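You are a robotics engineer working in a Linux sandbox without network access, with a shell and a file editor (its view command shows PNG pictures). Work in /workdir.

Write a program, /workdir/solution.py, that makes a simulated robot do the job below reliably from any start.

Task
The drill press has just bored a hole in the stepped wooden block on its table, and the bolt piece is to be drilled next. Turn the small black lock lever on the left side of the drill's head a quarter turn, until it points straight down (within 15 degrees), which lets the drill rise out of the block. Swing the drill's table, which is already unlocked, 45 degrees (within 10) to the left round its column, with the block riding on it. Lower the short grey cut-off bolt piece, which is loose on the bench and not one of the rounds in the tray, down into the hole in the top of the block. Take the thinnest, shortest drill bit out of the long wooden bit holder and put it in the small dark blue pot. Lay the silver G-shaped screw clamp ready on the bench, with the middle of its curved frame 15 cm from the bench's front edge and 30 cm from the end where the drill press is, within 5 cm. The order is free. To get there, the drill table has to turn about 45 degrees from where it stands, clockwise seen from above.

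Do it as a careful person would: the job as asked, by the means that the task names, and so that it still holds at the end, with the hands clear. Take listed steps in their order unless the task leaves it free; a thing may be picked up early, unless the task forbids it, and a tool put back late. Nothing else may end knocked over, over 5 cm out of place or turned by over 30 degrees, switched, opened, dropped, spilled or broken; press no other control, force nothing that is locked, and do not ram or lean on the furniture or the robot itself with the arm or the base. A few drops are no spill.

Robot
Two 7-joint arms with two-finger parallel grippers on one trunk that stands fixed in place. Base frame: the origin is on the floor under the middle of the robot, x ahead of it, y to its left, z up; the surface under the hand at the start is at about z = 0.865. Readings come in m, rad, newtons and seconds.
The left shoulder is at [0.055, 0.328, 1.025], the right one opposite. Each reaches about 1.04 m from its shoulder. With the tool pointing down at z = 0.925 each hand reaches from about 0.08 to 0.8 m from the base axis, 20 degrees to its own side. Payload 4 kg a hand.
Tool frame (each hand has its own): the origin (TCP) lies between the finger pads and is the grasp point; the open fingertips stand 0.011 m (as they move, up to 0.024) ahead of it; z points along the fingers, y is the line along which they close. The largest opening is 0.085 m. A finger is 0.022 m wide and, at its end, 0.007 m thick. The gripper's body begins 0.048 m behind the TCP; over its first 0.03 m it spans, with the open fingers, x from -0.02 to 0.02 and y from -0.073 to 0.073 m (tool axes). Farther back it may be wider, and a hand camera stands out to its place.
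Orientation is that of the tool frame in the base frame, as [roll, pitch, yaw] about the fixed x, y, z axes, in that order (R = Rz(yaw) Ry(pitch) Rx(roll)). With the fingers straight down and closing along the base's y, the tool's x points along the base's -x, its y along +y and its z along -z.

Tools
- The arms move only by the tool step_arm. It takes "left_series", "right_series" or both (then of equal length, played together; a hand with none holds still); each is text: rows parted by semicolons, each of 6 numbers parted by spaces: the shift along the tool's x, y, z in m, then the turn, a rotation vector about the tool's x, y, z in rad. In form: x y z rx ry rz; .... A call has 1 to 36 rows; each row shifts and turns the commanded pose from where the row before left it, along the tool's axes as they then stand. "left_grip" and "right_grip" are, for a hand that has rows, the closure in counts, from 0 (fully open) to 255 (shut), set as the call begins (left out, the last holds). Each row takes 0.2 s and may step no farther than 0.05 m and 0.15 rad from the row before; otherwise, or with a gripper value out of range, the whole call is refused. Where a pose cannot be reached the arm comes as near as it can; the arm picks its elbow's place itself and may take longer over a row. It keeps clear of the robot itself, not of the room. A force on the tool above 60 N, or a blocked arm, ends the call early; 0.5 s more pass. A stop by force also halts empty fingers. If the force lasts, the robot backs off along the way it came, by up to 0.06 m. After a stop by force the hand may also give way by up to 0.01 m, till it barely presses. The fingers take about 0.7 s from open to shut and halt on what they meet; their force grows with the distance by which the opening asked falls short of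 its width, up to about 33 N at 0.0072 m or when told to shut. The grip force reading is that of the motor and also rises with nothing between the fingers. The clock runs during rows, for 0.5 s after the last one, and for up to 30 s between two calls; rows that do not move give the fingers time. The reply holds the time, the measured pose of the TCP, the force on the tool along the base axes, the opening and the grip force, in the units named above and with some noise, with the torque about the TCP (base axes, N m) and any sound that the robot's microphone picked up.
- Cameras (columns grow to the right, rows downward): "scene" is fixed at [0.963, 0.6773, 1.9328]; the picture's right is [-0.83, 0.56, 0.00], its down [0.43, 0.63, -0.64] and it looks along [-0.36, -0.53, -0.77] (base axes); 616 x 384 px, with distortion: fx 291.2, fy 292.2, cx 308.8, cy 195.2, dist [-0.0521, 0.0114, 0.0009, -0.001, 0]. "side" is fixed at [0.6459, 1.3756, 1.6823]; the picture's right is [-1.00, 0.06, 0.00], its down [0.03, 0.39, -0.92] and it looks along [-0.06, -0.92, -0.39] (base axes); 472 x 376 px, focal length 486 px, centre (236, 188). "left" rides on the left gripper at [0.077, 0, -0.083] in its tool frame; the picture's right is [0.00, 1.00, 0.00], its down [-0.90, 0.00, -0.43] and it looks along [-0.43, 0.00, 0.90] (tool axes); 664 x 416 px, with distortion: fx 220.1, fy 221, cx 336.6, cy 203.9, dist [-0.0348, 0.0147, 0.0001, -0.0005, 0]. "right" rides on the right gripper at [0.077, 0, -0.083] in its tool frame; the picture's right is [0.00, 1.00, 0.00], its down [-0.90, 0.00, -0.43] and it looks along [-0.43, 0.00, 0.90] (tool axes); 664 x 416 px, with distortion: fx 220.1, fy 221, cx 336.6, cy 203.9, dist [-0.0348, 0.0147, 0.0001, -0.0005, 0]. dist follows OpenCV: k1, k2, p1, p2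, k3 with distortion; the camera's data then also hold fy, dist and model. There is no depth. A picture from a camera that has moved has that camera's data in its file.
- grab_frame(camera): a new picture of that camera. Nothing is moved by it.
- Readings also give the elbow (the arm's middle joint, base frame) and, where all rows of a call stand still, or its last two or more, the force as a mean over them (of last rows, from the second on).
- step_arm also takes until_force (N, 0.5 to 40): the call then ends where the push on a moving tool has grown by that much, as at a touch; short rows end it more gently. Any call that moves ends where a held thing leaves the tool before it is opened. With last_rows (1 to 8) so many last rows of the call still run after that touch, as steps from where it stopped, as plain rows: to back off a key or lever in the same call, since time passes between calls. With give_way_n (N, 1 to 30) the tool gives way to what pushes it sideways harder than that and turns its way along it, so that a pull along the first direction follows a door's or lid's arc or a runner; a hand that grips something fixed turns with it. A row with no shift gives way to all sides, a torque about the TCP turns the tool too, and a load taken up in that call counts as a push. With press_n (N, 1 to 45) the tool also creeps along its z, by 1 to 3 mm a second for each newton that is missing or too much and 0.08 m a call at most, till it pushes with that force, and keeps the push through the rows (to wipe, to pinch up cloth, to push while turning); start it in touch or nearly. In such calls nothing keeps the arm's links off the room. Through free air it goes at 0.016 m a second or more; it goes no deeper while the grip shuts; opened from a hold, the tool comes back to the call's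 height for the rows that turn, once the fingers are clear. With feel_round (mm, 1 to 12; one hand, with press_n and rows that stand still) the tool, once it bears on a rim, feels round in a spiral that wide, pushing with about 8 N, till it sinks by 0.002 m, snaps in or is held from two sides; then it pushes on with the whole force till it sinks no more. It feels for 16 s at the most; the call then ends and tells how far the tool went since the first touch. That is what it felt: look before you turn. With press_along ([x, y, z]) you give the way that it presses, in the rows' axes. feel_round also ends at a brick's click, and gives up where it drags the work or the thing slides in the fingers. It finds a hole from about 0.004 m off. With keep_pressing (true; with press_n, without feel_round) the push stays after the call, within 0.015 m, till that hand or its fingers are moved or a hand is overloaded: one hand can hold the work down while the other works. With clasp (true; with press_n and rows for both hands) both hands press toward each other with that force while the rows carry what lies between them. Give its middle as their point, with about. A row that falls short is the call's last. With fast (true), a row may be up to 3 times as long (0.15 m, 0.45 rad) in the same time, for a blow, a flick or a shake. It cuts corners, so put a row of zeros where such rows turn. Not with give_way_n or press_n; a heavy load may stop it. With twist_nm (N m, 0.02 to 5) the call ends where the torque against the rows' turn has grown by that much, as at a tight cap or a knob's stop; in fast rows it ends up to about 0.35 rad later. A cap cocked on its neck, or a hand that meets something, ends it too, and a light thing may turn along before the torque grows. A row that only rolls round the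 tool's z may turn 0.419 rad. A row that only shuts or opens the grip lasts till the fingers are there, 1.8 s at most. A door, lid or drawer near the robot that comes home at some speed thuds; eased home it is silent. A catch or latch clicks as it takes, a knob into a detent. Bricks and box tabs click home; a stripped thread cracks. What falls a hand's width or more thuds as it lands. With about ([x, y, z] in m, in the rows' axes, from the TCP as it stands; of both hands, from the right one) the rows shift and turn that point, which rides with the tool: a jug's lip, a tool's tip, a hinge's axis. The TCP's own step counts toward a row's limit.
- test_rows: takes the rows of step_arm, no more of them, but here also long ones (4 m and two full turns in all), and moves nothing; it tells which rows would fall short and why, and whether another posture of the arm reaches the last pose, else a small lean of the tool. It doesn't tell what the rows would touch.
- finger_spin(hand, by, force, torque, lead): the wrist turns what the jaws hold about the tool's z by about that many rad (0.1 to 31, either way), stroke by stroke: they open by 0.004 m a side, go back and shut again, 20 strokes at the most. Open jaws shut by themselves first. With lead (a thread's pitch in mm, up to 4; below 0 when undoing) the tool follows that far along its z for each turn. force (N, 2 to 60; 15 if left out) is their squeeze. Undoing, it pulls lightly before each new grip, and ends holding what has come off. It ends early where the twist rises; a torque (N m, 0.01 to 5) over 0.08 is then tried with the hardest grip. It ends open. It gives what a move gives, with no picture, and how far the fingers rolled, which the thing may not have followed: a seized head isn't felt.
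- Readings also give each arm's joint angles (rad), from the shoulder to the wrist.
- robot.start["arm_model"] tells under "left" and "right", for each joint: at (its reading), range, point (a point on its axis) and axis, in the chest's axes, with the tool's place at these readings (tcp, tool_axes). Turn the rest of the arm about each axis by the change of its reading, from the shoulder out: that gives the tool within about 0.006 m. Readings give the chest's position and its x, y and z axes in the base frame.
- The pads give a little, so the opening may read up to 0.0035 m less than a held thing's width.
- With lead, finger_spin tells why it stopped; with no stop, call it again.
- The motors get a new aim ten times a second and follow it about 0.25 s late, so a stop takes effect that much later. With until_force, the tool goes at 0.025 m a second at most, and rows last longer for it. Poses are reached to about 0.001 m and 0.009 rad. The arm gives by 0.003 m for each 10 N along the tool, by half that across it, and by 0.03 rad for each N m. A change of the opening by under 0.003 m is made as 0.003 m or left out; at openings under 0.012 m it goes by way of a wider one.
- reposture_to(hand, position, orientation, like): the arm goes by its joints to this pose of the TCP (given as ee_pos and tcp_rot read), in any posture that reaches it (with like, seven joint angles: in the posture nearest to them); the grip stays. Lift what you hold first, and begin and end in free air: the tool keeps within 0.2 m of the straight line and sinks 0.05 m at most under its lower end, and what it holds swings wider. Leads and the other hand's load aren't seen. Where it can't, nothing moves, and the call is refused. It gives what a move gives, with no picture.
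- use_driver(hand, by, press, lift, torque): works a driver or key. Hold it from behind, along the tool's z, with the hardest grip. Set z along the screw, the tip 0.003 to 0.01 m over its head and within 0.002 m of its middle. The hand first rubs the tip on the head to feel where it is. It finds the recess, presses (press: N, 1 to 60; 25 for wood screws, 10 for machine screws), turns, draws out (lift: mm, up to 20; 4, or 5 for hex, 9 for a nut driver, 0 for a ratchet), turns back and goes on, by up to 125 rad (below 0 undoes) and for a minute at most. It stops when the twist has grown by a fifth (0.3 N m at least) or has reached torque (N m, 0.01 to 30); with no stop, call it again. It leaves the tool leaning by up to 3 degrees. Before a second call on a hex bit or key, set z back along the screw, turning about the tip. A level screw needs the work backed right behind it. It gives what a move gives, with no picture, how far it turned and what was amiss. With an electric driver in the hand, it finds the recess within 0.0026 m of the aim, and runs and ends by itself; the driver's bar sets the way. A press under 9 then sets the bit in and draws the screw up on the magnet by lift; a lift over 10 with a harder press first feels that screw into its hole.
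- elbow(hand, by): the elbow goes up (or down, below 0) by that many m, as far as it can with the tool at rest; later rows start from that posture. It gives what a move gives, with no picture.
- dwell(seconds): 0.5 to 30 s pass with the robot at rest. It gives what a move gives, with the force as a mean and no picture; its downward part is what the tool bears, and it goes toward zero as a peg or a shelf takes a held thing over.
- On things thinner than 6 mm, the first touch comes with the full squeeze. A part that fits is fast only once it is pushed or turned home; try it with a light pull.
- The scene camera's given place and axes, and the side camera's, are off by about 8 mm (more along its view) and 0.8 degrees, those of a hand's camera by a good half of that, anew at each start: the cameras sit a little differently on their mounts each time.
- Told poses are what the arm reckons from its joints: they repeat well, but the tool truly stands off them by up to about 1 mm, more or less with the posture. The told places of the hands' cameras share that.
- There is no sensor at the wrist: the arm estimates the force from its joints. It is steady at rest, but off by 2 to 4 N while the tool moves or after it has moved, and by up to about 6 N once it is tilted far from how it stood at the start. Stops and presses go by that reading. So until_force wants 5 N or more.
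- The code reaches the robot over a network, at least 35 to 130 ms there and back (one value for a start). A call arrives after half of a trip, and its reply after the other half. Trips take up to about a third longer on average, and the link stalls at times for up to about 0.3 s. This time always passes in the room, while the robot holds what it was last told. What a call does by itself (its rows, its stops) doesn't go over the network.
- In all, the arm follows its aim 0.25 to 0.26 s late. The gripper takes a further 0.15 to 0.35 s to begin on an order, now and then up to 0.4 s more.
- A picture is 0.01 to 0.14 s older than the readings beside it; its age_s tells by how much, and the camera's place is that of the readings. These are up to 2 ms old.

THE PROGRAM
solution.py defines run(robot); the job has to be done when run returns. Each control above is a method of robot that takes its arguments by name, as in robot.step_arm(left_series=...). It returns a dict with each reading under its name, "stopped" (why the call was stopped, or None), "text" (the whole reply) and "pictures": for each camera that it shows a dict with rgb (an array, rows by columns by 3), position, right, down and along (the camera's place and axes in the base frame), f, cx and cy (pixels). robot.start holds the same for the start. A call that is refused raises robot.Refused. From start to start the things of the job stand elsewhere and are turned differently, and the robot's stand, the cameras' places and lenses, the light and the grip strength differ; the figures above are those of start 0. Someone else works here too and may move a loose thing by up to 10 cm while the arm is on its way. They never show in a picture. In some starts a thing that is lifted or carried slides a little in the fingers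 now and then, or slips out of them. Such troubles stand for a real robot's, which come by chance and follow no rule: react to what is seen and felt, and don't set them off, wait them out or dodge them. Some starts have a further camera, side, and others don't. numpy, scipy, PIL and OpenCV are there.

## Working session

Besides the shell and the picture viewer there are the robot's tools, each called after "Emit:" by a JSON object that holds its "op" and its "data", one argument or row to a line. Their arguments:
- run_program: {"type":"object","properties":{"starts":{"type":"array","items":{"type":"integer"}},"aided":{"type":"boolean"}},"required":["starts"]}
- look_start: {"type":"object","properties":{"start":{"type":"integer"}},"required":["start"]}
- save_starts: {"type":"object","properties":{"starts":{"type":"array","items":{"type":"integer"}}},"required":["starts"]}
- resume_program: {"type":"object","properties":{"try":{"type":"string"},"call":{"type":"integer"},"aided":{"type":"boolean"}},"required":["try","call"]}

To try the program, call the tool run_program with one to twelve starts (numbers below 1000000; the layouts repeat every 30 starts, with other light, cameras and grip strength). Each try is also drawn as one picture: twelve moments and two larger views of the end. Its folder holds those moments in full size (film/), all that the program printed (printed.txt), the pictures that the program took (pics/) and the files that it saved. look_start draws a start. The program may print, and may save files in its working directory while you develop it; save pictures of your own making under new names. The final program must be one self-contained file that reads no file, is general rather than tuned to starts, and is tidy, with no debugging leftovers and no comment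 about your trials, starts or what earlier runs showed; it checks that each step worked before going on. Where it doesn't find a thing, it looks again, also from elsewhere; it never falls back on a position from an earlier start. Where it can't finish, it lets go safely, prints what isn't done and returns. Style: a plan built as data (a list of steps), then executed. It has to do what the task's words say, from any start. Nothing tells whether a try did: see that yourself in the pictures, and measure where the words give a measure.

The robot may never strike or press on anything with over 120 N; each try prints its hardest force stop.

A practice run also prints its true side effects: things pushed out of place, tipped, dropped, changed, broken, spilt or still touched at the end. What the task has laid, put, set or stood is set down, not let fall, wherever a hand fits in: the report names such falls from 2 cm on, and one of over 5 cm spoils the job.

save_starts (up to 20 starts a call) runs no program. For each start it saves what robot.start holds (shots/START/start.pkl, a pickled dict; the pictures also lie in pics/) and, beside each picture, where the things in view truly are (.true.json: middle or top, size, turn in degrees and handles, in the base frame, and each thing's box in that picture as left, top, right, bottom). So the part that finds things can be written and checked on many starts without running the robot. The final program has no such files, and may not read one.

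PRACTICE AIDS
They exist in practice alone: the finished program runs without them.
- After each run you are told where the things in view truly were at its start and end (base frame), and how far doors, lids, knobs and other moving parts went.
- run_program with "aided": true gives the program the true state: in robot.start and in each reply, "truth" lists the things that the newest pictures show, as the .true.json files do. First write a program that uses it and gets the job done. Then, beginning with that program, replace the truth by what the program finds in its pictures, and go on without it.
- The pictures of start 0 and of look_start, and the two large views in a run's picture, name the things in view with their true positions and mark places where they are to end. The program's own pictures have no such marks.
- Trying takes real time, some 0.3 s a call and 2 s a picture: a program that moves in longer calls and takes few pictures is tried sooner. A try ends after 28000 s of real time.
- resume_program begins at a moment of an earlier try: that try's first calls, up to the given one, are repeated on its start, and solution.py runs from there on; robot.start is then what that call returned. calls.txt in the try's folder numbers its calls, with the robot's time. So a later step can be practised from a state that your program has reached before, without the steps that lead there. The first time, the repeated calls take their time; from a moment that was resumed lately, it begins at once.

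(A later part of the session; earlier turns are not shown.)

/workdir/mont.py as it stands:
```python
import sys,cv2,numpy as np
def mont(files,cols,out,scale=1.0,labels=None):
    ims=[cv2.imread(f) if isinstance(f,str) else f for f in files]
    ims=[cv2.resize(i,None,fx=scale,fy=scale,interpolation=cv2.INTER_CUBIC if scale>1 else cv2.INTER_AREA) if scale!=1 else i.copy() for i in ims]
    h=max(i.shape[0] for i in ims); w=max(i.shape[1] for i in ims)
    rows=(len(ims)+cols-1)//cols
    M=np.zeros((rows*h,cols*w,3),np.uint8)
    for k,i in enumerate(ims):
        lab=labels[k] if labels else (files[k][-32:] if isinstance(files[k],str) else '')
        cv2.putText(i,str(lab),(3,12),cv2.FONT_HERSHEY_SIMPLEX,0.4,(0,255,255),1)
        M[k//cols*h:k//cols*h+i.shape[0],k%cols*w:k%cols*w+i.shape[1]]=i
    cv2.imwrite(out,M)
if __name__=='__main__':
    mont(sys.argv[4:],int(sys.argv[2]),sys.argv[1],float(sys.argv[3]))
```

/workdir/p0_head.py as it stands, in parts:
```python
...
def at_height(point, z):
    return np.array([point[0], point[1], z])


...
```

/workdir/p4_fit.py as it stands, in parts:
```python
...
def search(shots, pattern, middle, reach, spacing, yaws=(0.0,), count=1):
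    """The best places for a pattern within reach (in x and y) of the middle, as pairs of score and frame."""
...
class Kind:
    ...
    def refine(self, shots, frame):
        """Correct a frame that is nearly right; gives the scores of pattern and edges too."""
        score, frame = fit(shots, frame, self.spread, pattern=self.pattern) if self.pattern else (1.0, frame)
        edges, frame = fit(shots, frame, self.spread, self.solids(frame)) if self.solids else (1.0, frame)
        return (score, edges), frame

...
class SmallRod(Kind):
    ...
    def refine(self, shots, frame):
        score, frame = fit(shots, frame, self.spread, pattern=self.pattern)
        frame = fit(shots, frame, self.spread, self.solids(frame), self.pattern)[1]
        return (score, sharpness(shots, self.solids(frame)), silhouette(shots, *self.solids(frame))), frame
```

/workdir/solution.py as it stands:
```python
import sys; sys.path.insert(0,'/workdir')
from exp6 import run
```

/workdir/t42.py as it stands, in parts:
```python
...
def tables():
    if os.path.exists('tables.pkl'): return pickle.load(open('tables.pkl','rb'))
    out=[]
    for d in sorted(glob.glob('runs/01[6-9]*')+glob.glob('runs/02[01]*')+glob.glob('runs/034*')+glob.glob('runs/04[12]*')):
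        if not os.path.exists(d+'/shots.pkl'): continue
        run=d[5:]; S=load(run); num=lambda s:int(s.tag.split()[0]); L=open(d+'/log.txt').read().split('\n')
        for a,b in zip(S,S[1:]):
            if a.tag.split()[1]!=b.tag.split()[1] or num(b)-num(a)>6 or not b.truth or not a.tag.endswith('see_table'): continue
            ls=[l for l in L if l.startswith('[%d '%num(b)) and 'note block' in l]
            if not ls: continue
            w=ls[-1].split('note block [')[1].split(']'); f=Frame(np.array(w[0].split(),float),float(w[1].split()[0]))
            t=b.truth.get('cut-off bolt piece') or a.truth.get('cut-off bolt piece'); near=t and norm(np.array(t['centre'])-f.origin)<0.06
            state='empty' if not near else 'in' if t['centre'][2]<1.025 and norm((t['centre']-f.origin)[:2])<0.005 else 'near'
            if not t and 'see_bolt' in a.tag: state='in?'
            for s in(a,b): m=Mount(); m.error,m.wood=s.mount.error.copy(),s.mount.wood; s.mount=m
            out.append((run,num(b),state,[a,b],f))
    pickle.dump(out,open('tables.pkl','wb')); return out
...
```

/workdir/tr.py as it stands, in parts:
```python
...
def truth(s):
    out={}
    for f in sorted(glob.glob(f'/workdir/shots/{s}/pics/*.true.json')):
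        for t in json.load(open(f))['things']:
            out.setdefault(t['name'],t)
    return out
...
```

```bash
cd /workdir && grep -n "def shows_bolt" -A8 p6_scene.py && cat dv.py && cat > t44.py <<'E'
from t42 import *
T=[t for t in tables() if t[2]=='near']
for run,c,st,sh,f in T[::2]:
    t=sh[1].truth.get('cut-off bolt piece') or sh[0].truth.get('cut-off bolt piece')
    print(run,c,'truth',np.round(t['centre'],4),'block',np.round(f.origin,4))
    kind=KINDS['bolt'][1]
    for z in (f.origin[2],f.origin[2]-0.024):
        for _,fr in search(sh,kind.pattern,at_height(f.origin,z),np.array([.06,.06]),kind.spacing,np.array(kind.yaws),2):
            sc,fr=kind.refine(sh,replace(fr,fallen=True)); print('   ',np.round(fr.origin,4),round(fr.yaw),np.round(sc,2),kind.least)
E
python t44.py
```

```text
269:def shows_bolt(shots, block):
270-    """Whether the bolt's shiny top fills the block's hole, and nothing stands up from there or lies beside it."""
271-    top, above = block.to_base(disc(0.003, 0.002, 0.001)), block.to_base(disc(0.002, 0.016, 0.001))
272-    around = block.to_base(np.stack([circle(radius, 0.002, 36) for radius in (0.010, 0.012, 0.014, 0.016)]))
273-    shine = [shot.sample(shot.steel, top)[0].mean() + np.ptp(shot.sample(shot.light, top)[0]) / 2 for shot in shots]
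274-    stray = [max(shot.sample(shot.odd, above)[0].mean(), shot.sample(shot.odd, around)[0].mean(0).max()) for shot in shots]
275-    return np.mean(shine) > 1.1 and min(stray) < 0.6
276-
277-
import json,pickle,sys,time,os,glob
import numpy as np
for f in sorted(glob.glob('/workdir/p[0-9]_*.py')): exec(compile(open(f).read(),f,'exec'))
np.set_printoptions(precision=4,suppress=True,linewidth=200)
from mont import mont
def load(run,cal='saved'):
    mounts={h:Mount() for h in HANDS}; out=[]
    with open(glob.glob(f'/workdir/runs/{run}*/shots.pkl')[0],'rb') as f:
        while True:
            try: r=pickle.load(f)
            except EOFError: break
            h,p,pl,ax,op=r[:5]
            s=Shot(p,mounts[h],(pl,ax),op,r[5] if len(r)>5 else ()); s.hand=h; out.append(s)
            if len(r)>5: s.truth,s.tag,s.err=r[6:9]
            if cal=='fit': mounts[h].add(s)
            else:
                if mounts[h].wood is None: mounts[h].wood=wood_tint(s)
                if len(r)>5: mounts[h].error=s.err
    return out
def bgr(s,k=1):
    im=np.clip(s.rgb if hasattr(s,'rgb') else s,0,255).astype(np.uint8)
    im=np.ascontiguousarray(im[...,::-1]) if im.ndim==3 else cv2.cvtColor(im,cv2.COLOR_GRAY2BGR)
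    return cv2.resize(im,None,fx=k,fy=k,interpolation=cv2.INTER_CUBIC) if k!=1 else im
def poly(im,s,pts,k=1,col=(0,255,0),closed=False):
    pts=np.array(pts,float)
    if closed: pts=np.vstack([pts,pts[:1]])
    P=np.concatenate([np.linspace(a,b,8) for a,b in zip(pts,pts[1:])]); u=s.project(P)
    if np.abs(u).max()<1100: cv2.polylines(im,[np.round(((u+.5)*k-.5)*16).astype(np.int32)],False,col,1,cv2.LINE_AA,4)
def wire(im,s,so,k=1,col=(0,255,0)):
    l,h,r=np.array(so.low),np.array(so.high),so.rounding; ring=[]
    for (cx,cy),a0 in zip([(h[0]-r,h[1]-r),(l[0]+r,h[1]-r),(l[0]+r,l[1]+r),(h[0]-r,l[1]+r)],(0,90,180,270)):
        ring+=[np.array([cx,cy,0])+r*heading(a0+a) for a in((0,30,60,90) if r else (0,))]
    ring=np.array(ring)
    for z in(l[2],h[2]): poly(im,s,so.frame.to_base(ring+[0,0,z]),k,col,True)
    for p in ring[::max(1,len(ring)//4)]: poly(im,s,so.frame.to_base([p+[0,0,l[2]],p+[0,0,h[2]]]),k,col)
def mark(im,s,p,k=1,col=(0,0,255),r=4):
    for u in np.atleast_2d(s.project(p)):
        if np.abs(u).max()<2000: cv2.circle(im,tuple(np.round(((u+.5)*k-.5)*16).astype(int).tolist()),int(r*16),col,1,cv2.LINE_AA,4)
def tri(obs):
    A=np.zeros((3,3));b=np.zeros(3)
    for s,u in obs:
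        r=s.rays(u); M=np.eye(3)-np.outer(r,r); A+=M; b+=M@s.place
    p=np.linalg.solve(A,b); return p,[float(norm(s.project(p)-u).round(1)) for s,u in obs]
def loadpics(run,hand,mount=None,opening=0.085):
    mount=mount or Mount(); out=[]
    for f in sorted(glob.glob(f'/workdir/runs/{run}*/pics/*_{hand}.png')):
        p=json.load(open(f[:-3]+'json')); p['rgb']=cv2.imread(f)[...,::-1]; s=Shot(p,mount,None,opening); s.name=os.path.basename(f)[:3]; s.hand=hand
        t=np.radians(25.5); M=np.array([[0,1,0],[-np.cos(t),0,-np.sin(t)],[-np.sin(t),0,np.cos(t)]]); R=s.told_axes@M
        s.tool=(s.told_place-R@CAMERA_PLACE,R); out.append(s)
    return out

def post(foot,r,h): return rod(Frame(np.array(foot,float)),r,0,h)
def dots(im,s,pts,k=1,col=(0,255,0)):
    for u in s.project(pts):
        if np.abs(u).max()<2000: cv2.circle(im,tuple(np.round(((u+.5)*k-.5)*16).astype(int).tolist()),8,col,-1,cv2.LINE_AA,4)
def crop(im,s,p,k,w,h=None):
    h=h or w; u=(s.project(p)+.5)*k; return cv2.getRectSubPix(im,(int(w*k),int(h*k)),(float(u[0]),float(u[1])))
def escore(shots,solids,screens=()):
    t=0;n=0
    for s in shots:
        try: p,nm=visible_edges(s,solids,screens)
        except Exception: continue
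        if not len(p): continue
        pr=s.sample(s.edges,p)[0]; x,y=nm.T; ac=(pr*np.c_[x*x,2*x*y,y*y]).sum(1); sl=np.sqrt(np.maximum(2*ac-pr[:,0]-pr[:,2],0)); t+=(sl/(sl+.08)).sum(); n+=len(p)
    return t/max(n,1)
def dims(sets,x,make,steps=(0.002,0.001,0.0005),rng=3):
    x=np.array(x,float)
    f=lambda x: np.mean([escore(sh,*make(F,x)) for sh,F in sets])
    for st in steps:
        for i in range(len(x)):
            c=[x+np.eye(len(x))[i]*st*k for k in range(-rng,rng+1)]; v=[f(y) for y in c]; x=c[int(np.argmax(v))]
    return x,max(v)
def shift_of(n):
    import tr; return at_height(np.array(tr.truth(n%30)['drill table']['centre'])-tr.truth(0)['drill table']['centre'],0)+np.array(tr.truth(0)['workbench']['top'])-[0.65,0.54,0.865]
def draw(s,solids,k=2,screens=()):
    im=bgr(s,k); dots(im,s,visible_edges(s,solids,screens)[0],k); return im
021_start66 136 truth [ 0.67  -0.161  1.039] block [ 0.6711 -0.1509  1.033 ]
    [ 0.71  -0.115  1.033] 123 [0.69 0.16 0.34] (0.8, 0.38, 0.7)
    [ 0.6689 -0.1573  1.033 ] 85 [0.66 0.4  0.58] (0.8, 0.38, 0.7)
    [ 0.7216 -0.1228  1.009 ] 34 [0.74 0.22 0.42] (0.8, 0.38, 0.7)
    [ 0.725  -0.0937  1.009 ] 59 [0.67 0.28 0.33] (0.8, 0.38, 0.7)
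021_start66 306 truth [ 0.67  -0.161  1.039] block [ 0.6715 -0.1516  1.033 ]
    [ 0.6692 -0.1576  1.033 ] 85 [0.71 0.4  0.61] (0.8, 0.38, 0.7)
    [ 0.7093 -0.1165  1.033 ] 1 [0.67 0.11 0.45] (0.8, 0.38, 0.7)
    [ 0.7199 -0.1226  1.009 ] 52 [0.74 0.39 0.47] (0.8, 0.38, 0.7)
    [ 0.6852 -0.1836  1.009 ] 64 [0.56 0.34 0.26] (0.8, 0.38, 0.7)
021_start66 477 truth [ 0.67  -0.161  1.039] block [ 0.6712 -0.1521  1.033 ]
    [ 0.6693 -0.1576  1.033 ] 85 [0.7  0.41 0.57] (0.8, 0.38, 0.7)
    [ 0.7094 -0.116   1.033 ] 0 [0.66 0.11 0.43] (0.8, 0.38, 0.7)
    [ 0.72  -0.122  1.009] 52 [0.75 0.39 0.47] (0.8, 0.38, 0.7)
    [ 0.686  -0.1832  1.009 ] 63 [0.56 0.31 0.25] (0.8, 0.38, 0.7)
```

```bash
cd /workdir && cp driver.py solution.py && cat drops.json; echo; cat driver.py; cat rep.py
```

```text
[]
import sys,os; sys.path.insert(0,'/workdir')
import dev
def run(robot):
    dev.TRACK[0]=False
    dev.run(robot)
import sys,glob,re
for d in sorted(glob.glob(f'/workdir/runs/{sys.argv[1]}*'),key=lambda d:int(d.split('start')[1])):
    try: L=open(d+'/log.txt').read().split('\n')
    except FileNotFoundError: continue
    print('==',d.split('/')[-1],L[-2].split(']')[0]+']')
    for l in L:
        if re.search('TROUBLE|CRASH|FAILED|REFUSED|left the tool|heard|shows_b.* False|is_over_pot False',l) or re.search('MOVED (pot|clamp|bolt)',l) and len(sys.argv)>2:
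            print('   ',re.sub(r' cpu.*|; the commanded pose.*?(?=\{|$)','',l)[:170])
```

Emit:
{"op": "run_program", "data": {
  "starts": [16,17,18,19,22],
  "aided": true
}}

```text
start 16: the program ran to its end; ended at 652 s after 329 calls; force stops 0; side effects: none; picture: runs/043_start16/film.png
truly, at the start (base frame, m): quill lock lever middle [0.61, -0.153, 1.272], turned to 90.0 degrees (shut 0.0, open 90.0); drill table middle [0.676, -0.197, 0.978], turned to 0.0 degrees (shut 0.0, open 60.0); cut-off bolt piece middle [0.327, -0.033, 0.878], turned 37.0 degrees; holding block bore top [0.652, -0.211, 1.009], turned -90.0 degrees; 3 mm drill bit middle [0.91, 0.536, 0.903], turned 30.0 degrees; dip pot middle [0.714, 0.23, 0.89], turned 141.0 degrees; rusty screw clamp middle [0.552, 0.245, 0.877], turned -90.0 degrees; workbench top [0.65, 0.64, 0.865], turned -90.0 degrees; chuck sleeve middle [0.652, -0.211, 1.155], turned to 0.0 degrees (shut -290.0, open 700.0); speed dial middle [0.582, -0.217, 1.319], turned to -0.0 degrees (shut 0.0, open 220.0); clamp pad middle [0.515, 0.234, 0.877], slid to 0.0 (shut -0.034, open 0.058); 9.5 mm drill bit middle [0.652, -0.211, 1.089], turned -90.0 degrees; chuck collar middle [0.652, -0.211, 1.179], turned to -0.0 degrees (shut 0.0, open 360.0); vice screw middle [0.57, 0.469, 0.908], turned to -0.0 degrees (shut -4200.0, open 3540.0); quill middle [0.652, -0.211, 1.256], slid to -0.0 (shut -0.036, open 0.014); split holding block middle [0.652, -0.205, 1.01], turned -90.0 degrees
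truly, at the end (base frame, m): quill lock lever middle [0.635, -0.151, 1.247], turned to -0.0 degrees (shut 0.0, open 90.0); drill table middle [0.709, -0.123, 0.978], turned to 45.4 degrees (shut 0.0, open 60.0); holding block bore top [0.683, -0.115, 1.009], turned -137.0 degrees; dip pot middle [0.714, 0.23, 0.89], turned 141.0 degrees; rusty screw clamp middle [0.343, 0.012, 0.877], turned -87.0 degrees; workbench top [0.65, 0.64, 0.865], turned -90.0 degrees; vice jaw middle [0.57, 0.56, 0.897], slid to -0.0 (shut -0.035, open 0.03); drill vice middle [0.57, 0.547, 0.893], turned -90.0 degrees; vice screw middle [0.57, 0.469, 0.908], turned to -0.0 degrees (shut -4200.0, open 3540.0); pine offcut middle [0.55, 0.79, 0.875], turned -78.0 degrees; pine packer middle [0.64, 0.78, 0.881], turned -98.0 degrees
truly, parts that move: quill lock lever turns from 0 (shut) to 90 (open) degrees: 90 at the start, -0 to 90 on the way, -0 at the end; drill table turns from 0 (shut) to 60 (open) degrees: 0 at the start, 0 to 45.4 on the way, 45.4 at the end; chuck sleeve turns from -290 (shut) to 700 (open) degrees: 0 at the start, 0 to 0 on the way, 0 at the end; speed dial turns from 0 (shut) to 220 (open) degrees: -0 at the start, -0 to -0 on the way, -0 at the end; clamp pad slides from -34 (shut) to 58 (open) mm: 0 at the start, -0.1 to 0.1 on the way, 0 at the end; chuck collar turns from 0 (shut) to 360 (open) degrees: -0 at the start, -0 to -0 on the way, -0 at the end; vice screw turns from -4200 (shut) to 3540 (open) degrees: -0 at the start, -0 to -0 on the way, -0 at the end; quill slides from -36 (shut) to 14 (open) mm: -0 at the start, -36 to -0 on the way, -36 at the end
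lower the bolt into the hole: the bolt slipped out of the fingers
lower the bolt into the hole: the bolt does not meet the block where it should
lay the clamp ready: the clamp slipped out of the fingers
lay the clamp ready: the clamp slipped out of the fingers
undone []

start 17: the program ran to its end; ended at 476 s after 235 calls; force stops 0; side effects: none; picture: runs/043_start17/film.png
truly, at the start (base frame, m): quill lock lever middle [0.66, -0.453, 1.272], turned to 90.0 degrees (shut 0.0, open 90.0); drill table middle [0.726, -0.497, 0.978], turned to 0.0 degrees (shut 0.0, open 60.0); cut-off bolt piece middle [0.488, -0.35, 0.878], turned -3.0 degrees; holding block bore top [0.702, -0.511, 1.009], turned -90.0 degrees; dip pot middle [0.778, -0.074, 0.89], turned -126.0 degrees; rusty screw clamp middle [0.602, -0.055, 0.877], turned -90.0 degrees; workbench top [0.7, 0.34, 0.865], turned -90.0 degrees; vice jaw middle [0.62, 0.26, 0.897], slid to -0.0 (shut -0.035, open 0.03); start button middle [0.639, -0.497, 1.289], slid to -0.0 (shut 0.0, open 0.004); clamp screw middle [0.565, -0.161, 0.878], turned to -0.0 degrees (shut -6120.0, open 10440.0); drill vice middle [0.62, 0.247, 0.893], turned -90.0 degrees; speed dial middle [0.632, -0.517, 1.319], turned to -0.0 degrees (shut 0.0, open 220.0); vice screw middle [0.62, 0.169, 0.908], turned to -0.0 degrees (shut -4200.0, open 3540.0); stop button middle [0.642, -0.535, 1.289], slid to -0.0 (shut 0.0, open 0.004); chuck sleeve middle [0.702, -0.511, 1.155], turned to 0.0 degrees (shut -290.0, open 700.0); pine offcut middle [0.6, 0.49, 0.875], turned -78.0 degrees
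truly, at the end (base frame, m): quill lock lever middle [0.685, -0.451, 1.247], turned to -0.0 degrees (shut 0.0, open 90.0); drill table middle [0.759, -0.423, 0.978], turned to 45.3 degrees (shut 0.0, open 60.0); holding block bore top [0.733, -0.417, 1.009], turned -139.0 degrees; 3 mm drill bit middle [0.79, -0.08, 0.897], turned -5.0 degrees; dip pot middle [0.778, -0.074, 0.89], turned -126.0 degrees; rusty screw clamp middle [0.393, -0.288, 0.877], turned -78.0 degrees; stop button middle [0.642, -0.535, 1.289], slid to -0.0 (shut 0.0, open 0.004); speed dial middle [0.632, -0.517, 1.319], turned to -0.0 degrees (shut 0.0, open 220.0); start button middle [0.639, -0.497, 1.289], slid to -0.0 (shut 0.0, open 0.004); chuck sleeve middle [0.702, -0.511, 1.191], turned to 0.0 degrees (shut -290.0, open 700.0); chuck collar middle [0.702, -0.511, 1.215], turned to -0.0 degrees (shut 0.0, open 360.0); 9.5 mm drill bit middle [0.702, -0.511, 1.125], turned -90.0 degrees; quill middle [0.702, -0.511, 1.292], slid to -0.036 (shut -0.036, open 0.014); feed handle middle [0.742, -0.593, 1.298], turned to -121.3 degrees (shut -122.0, open 48.0); clamp screw middle [0.378, -0.399, 0.878], turned to -0.0 degrees (shut -6120.0, open 10440.0); pine offcut middle [0.6, 0.49, 0.875], turned -78.0 degrees
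truly, parts that move: quill lock lever turns from 0 (shut) to 90 (open) degrees: 90 at the start, -0 to 90 on the way, -0 at the end; drill table turns from 0 (shut) to 60 (open) degrees: 0 at the start, 0 to 45.3 on the way, 45.3 at the end; vice jaw slides from -35 (shut) to 30 (open) mm: -0 at the start, -0 to -0 on the way, -0 at the end; start button slides from 0 (shut) to 4 (open) mm: -0 at the start, -0 to -0 on the way, -0 at the end; clamp screw turns from -6120 (shut) to 10440 (open) degrees: -0 at the start, -0 to -0 on the way, -0 at the end; speed dial turns from 0 (shut) to 220 (open) degrees: -0 at the start, -0 to -0 on the way, -0 at the end; vice screw turns from -4200 (shut) to 3540 (open) degrees: -0 at the start, -0 to -0 on the way, -0 at the end; stop button slides from 0 (shut) to 4 (open) mm: -0 at the start, -0 to -0 on the way, -0 at the end
lay the clamp ready: the clamp did not come between the fingers
undone []

start 18: the program ran to its end; ended at 467 s after 239 calls; force stops 0; side effects: none; picture: runs/043_start18/film.png
truly, at the start (base frame, m): quill lock lever middle [0.71, -0.303, 1.272], turned to 90.0 degrees (shut 0.0, open 90.0); drill table middle [0.776, -0.347, 0.978], turned to 0.0 degrees (shut 0.0, open 60.0); cut-off bolt piece middle [0.679, -0.177, 0.878], turned 61.0 degrees; holding block bore top [0.752, -0.361, 1.009], turned -90.0 degrees; dip pot middle [0.747, 0.072, 0.89], turned -20.0 degrees; rusty screw clamp middle [0.652, 0.095, 0.877], turned -90.0 degrees; workbench top [0.75, 0.49, 0.865], turned -90.0 degrees; start button middle [0.689, -0.347, 1.289], slid to -0.0 (shut 0.0, open 0.004); stop button middle [0.692, -0.385, 1.289], slid to -0.0 (shut 0.0, open 0.004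); speed dial middle [0.682, -0.367, 1.319], turned to -0.0 degrees (shut 0.0, open 220.0); vice screw middle [0.67, 0.319, 0.908], turned to -0.0 degrees (shut -4200.0, open 3540.0); chuck sleeve middle [0.752, -0.361, 1.155], turned to 0.0 degrees (shut -290.0, open 700.0); 9.5 mm drill bit middle [0.752, -0.361, 1.089], turned -90.0 degrees; chuck collar middle [0.752, -0.361, 1.179], turned to -0.0 degrees (shut 0.0, open 360.0); vice jaw middle [0.67, 0.41, 0.897], slid to -0.0 (shut -0.035, open 0.03); drill vice middle [0.67, 0.397, 0.893], turned -90.0 degrees
truly, at the end (base frame, m): quill lock lever middle [0.735, -0.301, 1.247], turned to -0.0 degrees (shut 0.0, open 90.0); drill table middle [0.808, -0.274, 0.978], turned to 44.4 degrees (shut 0.0, open 60.0); holding block bore top [0.781, -0.268, 1.009], turned -136.0 degrees; 3 mm drill bit middle [0.748, 0.084, 0.897], turned -12.0 degrees; dip pot middle [0.747, 0.072, 0.89], turned -20.0 degrees; rusty screw clamp middle [0.439, -0.131, 0.877], turned -83.0 degrees; workbench top [0.75, 0.49, 0.865], turned -90.0 degrees; pine offcut middle [0.65, 0.64, 0.875], turned -78.0 degrees; pine packer middle [0.74, 0.63, 0.881], turned -98.0 degrees
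truly, parts that move: quill lock lever turns from 0 (shut) to 90 (open) degrees: 90 at the start, -0 to 90 on the way, -0 at the end; drill table turns from 0 (shut) to 60 (open) degrees: 0 at the start, 0 to 44.4 on the way, 44.4 at the end; start button slides from 0 (shut) to 4 (open) mm: -0 at the start, -0 to -0 on the way, -0 at the end; stop button slides from 0 (shut) to 4 (open) mm: -0 at the start, -0 to -0 on the way, -0 at the end; speed dial turns from 0 (shut) to 220 (open) degrees: -0 at the start, -0 to -0 on the way, -0 at the end; vice screw turns from -4200 (shut) to 3540 (open) degrees: -0 at the start, -0 to -0 on the way, -0 at the end; chuck sleeve turns from -290 (shut) to 700 (open) degrees: 0 at the start, 0 to 0 on the way, 0 at the end; chuck collar turns from 0 (shut) to 360 (open) degrees: -0 at the start, -0 to -0 on the way, -0 at the end
lay the clamp ready: the clamp slipped out of the fingers
undone []

start 19: the program ran to its end; ended at 463 s after 242 calls; force stops 0; side effects: none; picture: runs/043_start19/film.png
truly, at the start (base frame, m): quill lock lever middle [0.66, -0.153, 1.272], turned to 90.0 degrees (shut 0.0, open 90.0); drill table middle [0.726, -0.197, 0.978], turned to 0.0 degrees (shut 0.0, open 60.0); cut-off bolt piece middle [0.733, -0.067, 0.878], turned -17.0 degrees; holding block bore top [0.702, -0.211, 1.009], turned -90.0 degrees; dip pot middle [0.773, 0.211, 0.89], turned 161.0 degrees; rusty screw clamp middle [0.602, 0.245, 0.877], turned -90.0 degrees; workbench top [0.7, 0.64, 0.865], turned -90.0 degrees; clamp pad middle [0.565, 0.234, 0.877], slid to 0.0 (shut -0.034, open 0.058); chuck sleeve middle [0.702, -0.211, 1.155], turned to 0.0 degrees (shut -290.0, open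 700.0); 9.5 mm drill bit middle [0.702, -0.211, 1.089], turned -90.0 degrees; chuck collar middle [0.702, -0.211, 1.179], turned to -0.0 degrees (shut 0.0, open 360.0); vice screw middle [0.62, 0.469, 0.908], turned to -0.0 degrees (shut -4200.0, open 3540.0); clamp screw middle [0.565, 0.139, 0.878], turned to -0.0 degrees (shut -6120.0, open 10440.0); quill middle [0.702, -0.211, 1.256], slid to -0.0 (shut -0.036, open 0.014); split holding block middle [0.702, -0.205, 1.01], turned -90.0 degrees; vice jaw middle [0.62, 0.56, 0.897], slid to -0.0 (shut -0.035, open 0.03)
truly, at the end (base frame, m): quill lock lever middle [0.685, -0.151, 1.247], turned to -0.0 degrees (shut 0.0, open 90.0); drill table middle [0.759, -0.123, 0.978], turned to 45.2 degrees (shut 0.0, open 60.0); holding block bore top [0.733, -0.118, 1.009], turned -136.0 degrees; dip pot middle [0.773, 0.211, 0.89], turned 161.0 degrees; rusty screw clamp middle [0.391, 0.013, 0.877], turned -90.0 degrees; workbench top [0.7, 0.64, 0.865], turned -90.0 degrees; vice jaw middle [0.62, 0.56, 0.897], slid to -0.0 (shut -0.035, open 0.03); drill vice middle [0.62, 0.547, 0.893], turned -90.0 degrees; pine offcut middle [0.6, 0.79, 0.875], turned -78.0 degrees; vice screw middle [0.62, 0.469, 0.908], turned to -0.0 degrees (shut -4200.0, open 3540.0); pine packer middle [0.69, 0.78, 0.881], turned -98.0 degrees
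truly, parts that move: quill lock lever turns from 0 (shut) to 90 (open) degrees: 90 at the start, -0 to 90 on the way, -0 at the end; drill table turns from 0 (shut) to 60 (open) degrees: 0 at the start, 0 to 45.2 on the way, 45.2 at the end; clamp pad slides from -34 (shut) to 58 (open) mm: 0 at the start, 0 to 0 on the way, 0 at the end; chuck sleeve turns from -290 (shut) to 700 (open) degrees: 0 at the start, 0 to 0 on the way, 0 at the end; chuck collar turns from 0 (shut) to 360 (open) degrees: -0 at the start, -0 to -0 on the way, -0 at the end; vice screw turns from -4200 (shut) to 3540 (open) degrees: -0 at the start, -0 to -0 on the way, -0 at the end; clamp screw turns from -6120 (shut) to 10440 (open) degrees: -0 at the start, -0 to -0 on the way, 0 at the end; quill slides from -36 (shut) to 14 (open) mm: -0 at the start, -36 to -0 on the way, -36 at the end
undone []

start 22: the program ran to its end; ended at 606 s after 280 calls; force stops 0; side effects: none; picture: runs/043_start22/film.png
truly, at the start (base frame, m): quill lock lever middle [0.66, -0.253, 1.272], turned to 90.0 degrees (shut 0.0, open 90.0); drill table middle [0.726, -0.297, 0.978], turned to 0.0 degrees (shut 0.0, open 60.0); cut-off bolt piece middle [0.633, -0.182, 0.878], turned 48.0 degrees; holding block bore top [0.702, -0.311, 1.009], turned -90.0 degrees; 3 mm drill bit middle [0.96, 0.436, 0.903], turned 30.0 degrees; dip pot middle [0.875, 0.25, 0.89], turned 81.0 degrees; rusty screw clamp middle [0.602, 0.145, 0.877], turned -90.0 degrees; workbench top [0.7, 0.54, 0.865], turned -90.0 degrees; chuck sleeve middle [0.702, -0.311, 1.155], turned to 0.0 degrees (shut -290.0, open 700.0); 9.5 mm drill bit middle [0.702, -0.311, 1.089], turned -90.0 degrees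; vice screw middle [0.62, 0.369, 0.908], turned to -0.0 degrees (shut -4200.0, open 3540.0); chuck collar middle [0.702, -0.311, 1.179], turned to -0.0 degrees (shut 0.0, open 360.0); quill middle [0.702, -0.311, 1.256], slid to -0.0 (shut -0.036, open 0.014); split holding block middle [0.702, -0.305, 1.01], turned -90.0 degrees; vice jaw middle [0.62, 0.46, 0.897], slid to -0.0 (shut -0.035, open 0.03); drill vice middle [0.62, 0.447, 0.893], turned -90.0 degrees
truly, at the end (base frame, m): quill lock lever middle [0.685, -0.251, 1.247], turned to -0.0 degrees (shut 0.0, open 90.0); drill table middle [0.758, -0.224, 0.978], turned to 44.5 degrees (shut 0.0, open 60.0); holding block bore top [0.721, -0.212, 1.009], turned -141.0 degrees; dip pot middle [0.875, 0.25, 0.89], turned 81.0 degrees; rusty screw clamp middle [0.389, -0.087, 0.877], turned -90.0 degrees; workbench top [0.7, 0.54, 0.865], turned -90.0 degrees; pine offcut middle [0.6, 0.69, 0.875], turned -78.0 degrees; pine packer middle [0.69, 0.68, 0.881], turned -98.0 degrees; vice jaw middle [0.62, 0.46, 0.897], slid to -0.0 (shut -0.035, open 0.03); drill vice middle [0.62, 0.447, 0.893], turned -90.0 degrees; pine strip middle [0.77, 0.7, 0.871], turned -86.0 degrees
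truly, parts that move: quill lock lever turns from 0 (shut) to 90 (open) degrees: 90 at the start, -0 to 90 on the way, -0 at the end; drill table turns from 0 (shut) to 60 (open) degrees: 0 at the start, 0 to 44.5 on the way, 44.5 at the end; chuck sleeve turns from -290 (shut) to 700 (open) degrees: 0 at the start, 0 to 0 on the way, 0 at the end; vice screw turns from -4200 (shut) to 3540 (open) degrees: -0 at the start, -0 to -0 on the way, -0 at the end; chuck collar turns from 0 (shut) to 360 (open) degrees: -0 at the start, -0 to -0 on the way, -0 at the end; quill slides from -36 (shut) to 14 (open) mm: -0 at the start, -36 to -0 on the way, -36 at the end; vice jaw slides from -35 (shut) to 30 (open) mm: -0 at the start, -0 to -0 on the way, -0 at the end; clamp pad slides from -34 (shut) to 58 (open) mm: 0 at the start, 0 to 0 on the way, -0 at the end
lower the bolt into the hole: the bolt does not go into the hole
undone []
```

```bash
cd /workdir && python rep.py 043; cat dev.py
```

```text
== 043_start16 [329 652s]
    [114 244s] step l [ 0.4856 -0.049   1.005 ] F [0.2 2.  0.7] w 0.0000 f20  stopped in row 6 (left hand): the held thing left the tool{'stopped in row 6 (left hand)': 'the 
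    [114 244s] TROUBLE the bolt slipped out of the fingers
    [146 322s] TROUBLE the bolt does not meet the block where it should
    [264 548s] step l [0.589  0.2343 1.0365] F [0.9 0.1 0.6] w 0.0000 f22  stopped in row 3 (left hand): the held thing left the tool{'stopped in row 3 (left hand)': 'the hel
    [264 548s] TROUBLE the clamp slipped out of the fingers
    [288 586s] step l [0.6054 0.2276 0.9329] F [-1.5  0.5  0.8] w 0.0000 f17  stopped in row 8 (left hand): the held thing left the tool{'stopped in row 8 (left hand)': 'the 
    [288 586s] TROUBLE the clamp slipped out of the fingers
== 043_start17 [235 476s]
    [199 422s] TROUBLE the clamp did not come between the fingers
== 043_start18 [239 468s]
    [196 391s] step l [0.6299 0.0392 1.0163] F [ 1.1 -1.2 -2.2] w 0.0000 f12  stopped in row 3 (left hand): the held thing left the tool{'stopped in row 3 (left hand)': 'the 
    [196 391s] TROUBLE the clamp slipped out of the fingers
== 043_start19 [242 463s]
== 043_start22 [280 606s]
    [143 346s] TROUBLE the bolt does not go into the hole
import json,pickle,sys,time,os,traceback
import numpy as np
import dv
from dv import *
np.set_printoptions(precision=4,suppress=True,linewidth=200)
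def patch(robot):
    if 'arm_model' not in robot.start: robot.start['arm_model']=pickle.load(open('/workdir/shots/0/start.pkl','rb'))['arm_model']
CN=[0,0]; LOGF=['log.txt']
def LOG(*a):
    with open(LOGF[0],'a') as f: print('[%d %.0fs]'%(CN[0],CN[1]),*a,file=f)
def wrapf(owner,name,fmt):
    f=getattr(owner,name) if not isinstance(owner,dict) else owner[name]
    def g(*a,**k):
        t=time.process_time(); r=f(*a,**k)
        try:
            m=fmt(r,*a,**k)
            if m: LOG('  '+name,m,'cpu%.1f'%(time.process_time()-t))
        except Exception as e: LOG('logerr',name,repr(e))
        return r
    if isinstance(owner,dict): owner[name]=g
    else: setattr(owner,name,g)
NAMES=dict(bolt='cut-off bolt piece',pot='dip pot',clamp='rusty screw clamp',bit='3 mm drill bit',block='holding block bore',holder='3 mm drill bit',head='quill lock lever',table='drill table',drill='drill table')
WATCH={'cut-off bolt piece':'bolt','dip pot':'pot','rusty screw clamp':'clamp','3 mm drill bit':'bit','holding block bore':'block'}
LAST={}; TRACK=[False]
def watch(c,r):
    if 'truth' in r: c.truth={t['name']:t for t in r['truth']}
    for t in r.get('truth',()):
        n=WATCH.get(t['name'])
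        if not n: continue
        p=np.array(t.get('centre',t.get('top'))); held=next((a for a in c.arms.values() if a.hold and a.hold.name==n),None)
        if held: LOG('  HELD',n,(((p-held.place)@held.axes)*1000).round(0),'vs foot',((p-held.foot)*1000).round(0),'tilt',t.get('tilt'),'yaw',t.get('yaw'),'w %.4f'%held.opening,'T',held.read('torque').round(2) if n=='clamp' else '')
        elif n in LAST and norm(p-LAST[n])>0.005: LOG('  MOVED',n,LAST[n],'->',p,'tilt',t.get('tilt'),'yaw',t.get('yaw'))
        LAST[n]=p
class Spy:
    def __init__(s,robot): s.robot=robot; s.start=robot.start; s.Refused=robot.Refused; s.cell=None
    def __getattr__(s,control):
        def f(**a):
            c=s.cell; CN[0]+=1
            try: r=getattr(s.robot,control)(**a)
            except s.Refused as e: LOG('REFUSED',control,str(e)[:150]); raise
            if 't' in r: CN[1]=r['t']; c.reading=r
            watch(c,r)
            if control in('step_arm','reposture_to'):
                h='left' if 'left_series' in a or a.get('hand')=='left' else 'right'; arm=c.arms[h]
                ex={k:v for k,v in r.items() if not k.startswith(('left_','right_','chest')) and 'allow a turn' not in k and k not in('t','stopped','text','pictures','truth','arm_model','stops so far')}
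                LOG(control[:4],h[0],arm.place.round(4),'F',arm.read('force').round(1),'w %.4f f%.0f'%(arm.opening,arm.read('finger_force')),{k:v for k,v in a.items() if k not in('left_series','right_series','hand','position','like','orientation','press_along')} or '',r['stopped'] or '',ex or '')
                if TRACK[0] and arm.hold: CN[0]+=1; watch(c,s.robot.grab_frame(camera=h))
            return r
        return f
_init=Cell.__init__
def init(self,robot):
    spy=Spy(robot); spy.cell=self; _init(self,spy)
Cell.__init__=init
def vs(job,name,f):
    t=(getattr(job.cell,'truth',None) or {}).get(NAMES[name])
    if not t: return ''
    if name=='head': return 'true pivot %s now %s'%(t['pivot'],t['now'])
    if name in('table','drill'): return 'err %s now %s'%(((f.origin-t['pivot'])[:2]*1000).round(1),t['now'])
    p=np.array(t.get('centre',t.get('top'))); return 'err %s true %s yaw %s tilt %s'%(((f.origin-p)[:2]*1000).round(1),p,t.get('yaw'),t.get('tilt'))
def azp(ax): return 'az %.0f p %.0f'%(bearing(np.cross(UP,ax[:,1])),np.degrees(np.arctan2(-ax[2,2],ax[2,0])))
wrapf(Scene,'note',lambda r,j,n,f:'%s %s %.1f %s %s'%(n,f.origin,f.yaw,'FALLEN' if f.fallen else '',vs(j,n,f)))
wrapf(Scene,'sightings',lambda r,j,n,sh,m,re:'%s n=%d '%(n,len(sh))+' '.join('%.2f@%s%s'%(a,b.origin.round(3),'F'*b.fallen) for a,b in r[:3]))
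wrapf(Arm,'reach',lambda r,a,w,l:'%s %d ways %s cost %.1f q %s'%(a.hand[0],len(w),azp(r.poses[-1][1]),r.cost,a.q.round(1)))
wrapf(Arm,'reposture',lambda r,a,w,l:'REPOSTURE '+a.hand)
wrapf(Job,'best_hold',lambda r,j,n,*a:'%s %s'%(n,r and (r[0].hand,r[1].pitch)))
wrapf(Scene,'see_head',lambda r,j:'lever %s up %s'%(j.lever_angle,j.drill_is_up))
wrapf(dv.__dict__,'collar_height',lambda r,*a:'%.3f'%r)
wrapf(dv.__dict__,'likeness',lambda r,*a:'%.2f'%r)
for _n in('is_over_pot','shows_bit','shows_bolt'): wrapf(dv.__dict__,_n,lambda r,*a:str(r))
wrapf(Kind,'recheck',lambda r,*a:'ok' if r else 'FAILED')
wrapf(dv.__dict__,'fit',lambda r,sh,f,sp,solids=(),pattern=(),screens=():'%.2f d=%s %.1f'%(r[0],((r[1].origin-f.origin)*1000).round(1),r[1].yaw-f.yaw) if sys._getframe(3).f_code.co_name!='candidates' else None)
_look=Arm.look
def look(self):
    s=_look(self); c=self.cell; fr=sys._getframe(1)
    tag=[]
    while fr and fr.f_code.co_name not in('run','do'): tag.append(fr.f_code.co_name); fr=fr.f_back
    tag='/'.join(t for t in tag[::-1] if t not in('g','observe','<listcomp>','execute','know'))
    pic=dict(rgb=s.rgb.astype(np.uint8),position=s.told_place,right=s.told_axes[:,0],down=s.told_axes[:,1],along=s.told_axes[:,2],f=s.focal[0],fy=s.focal[1],cx=s.centre[0],cy=s.centre[1],dist=s.lens)
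    with open('shots.pkl','ab') as f: pickle.dump((self.hand,pic,self.place,self.axes,self.opening,s.blockers,getattr(c,'truth',None),'%d %s'%(CN[0],tag),self.mount.error.copy()),f)
    LOG('look',tag); return s
Arm.look=look
_plan=dv.plan
def logged_plan(job):
    steps=_plan(job)
    for s in steps:
        def do(f=s.do,n=s.name):
            LOG('=====',n)
            try: f()
            except Trouble as e: LOG('TROUBLE',e); raise
            except Exception: LOG('CRASH',traceback.format_exc()); raise
        s.do=do
    rec=job.recover
    def recover():
        try: rec()
        except Exception: LOG('RECOVER FAILED',traceback.format_exc()); raise
    job.recover=recover
    return steps
dv.plan=logged_plan

# ---- practice only: let a held thing fall at chosen places, to test the recovery
DROPS={}
def next_drops():
    import fcntl
    try:
        with open('/workdir/drops.json','r+') as f:
            fcntl.flock(f,fcntl.LOCK_EX); q=json.load(f); d=q.pop(0) if q else {}; f.seek(0); f.truncate(); json.dump(q,f)
    except FileNotFoundError: d={}
    DROPS.clear(); DROPS.update(d); LOG('DROPS',d); return d
_pick=Job.pick
def pick(job,name,later):
    arm=_pick(job,name,later)
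    if DROPS.get(name):
        ref,x,y,z=DROPS[name].pop(0); p=job.at[ref].to_base((x,y,z)); LOG('DROPPING',name,ref,p)
        arm.reach([Way([arm.hold.pose(p,az,t)]) for az in range(0,360,15) for t in((0,) if arm.hold.foot_is_free else (90,-90))],Limits(0.03,(),arm.hold))
        arm.step([np.zeros(6)]*3,0.03); arm.step([np.zeros(6)]*5,0)
    return arm
Job.pick=pick
def run(robot,only=None):
    d=next_drops(); job=Job(robot); steps=dv.plan(job)
    if d:
        for s in steps: s.tries+=2*sum(map(len,d.values()))
    if d.get('only'): steps=[s for s in steps if s.name.split()[0] in d['only']]
    u=execute(steps,job.recover); import resource; LOG('rss',resource.getrusage(resource.RUSAGE_SELF).ru_maxrss//1024,'cpu',time.process_time()); print('undone',u)
```

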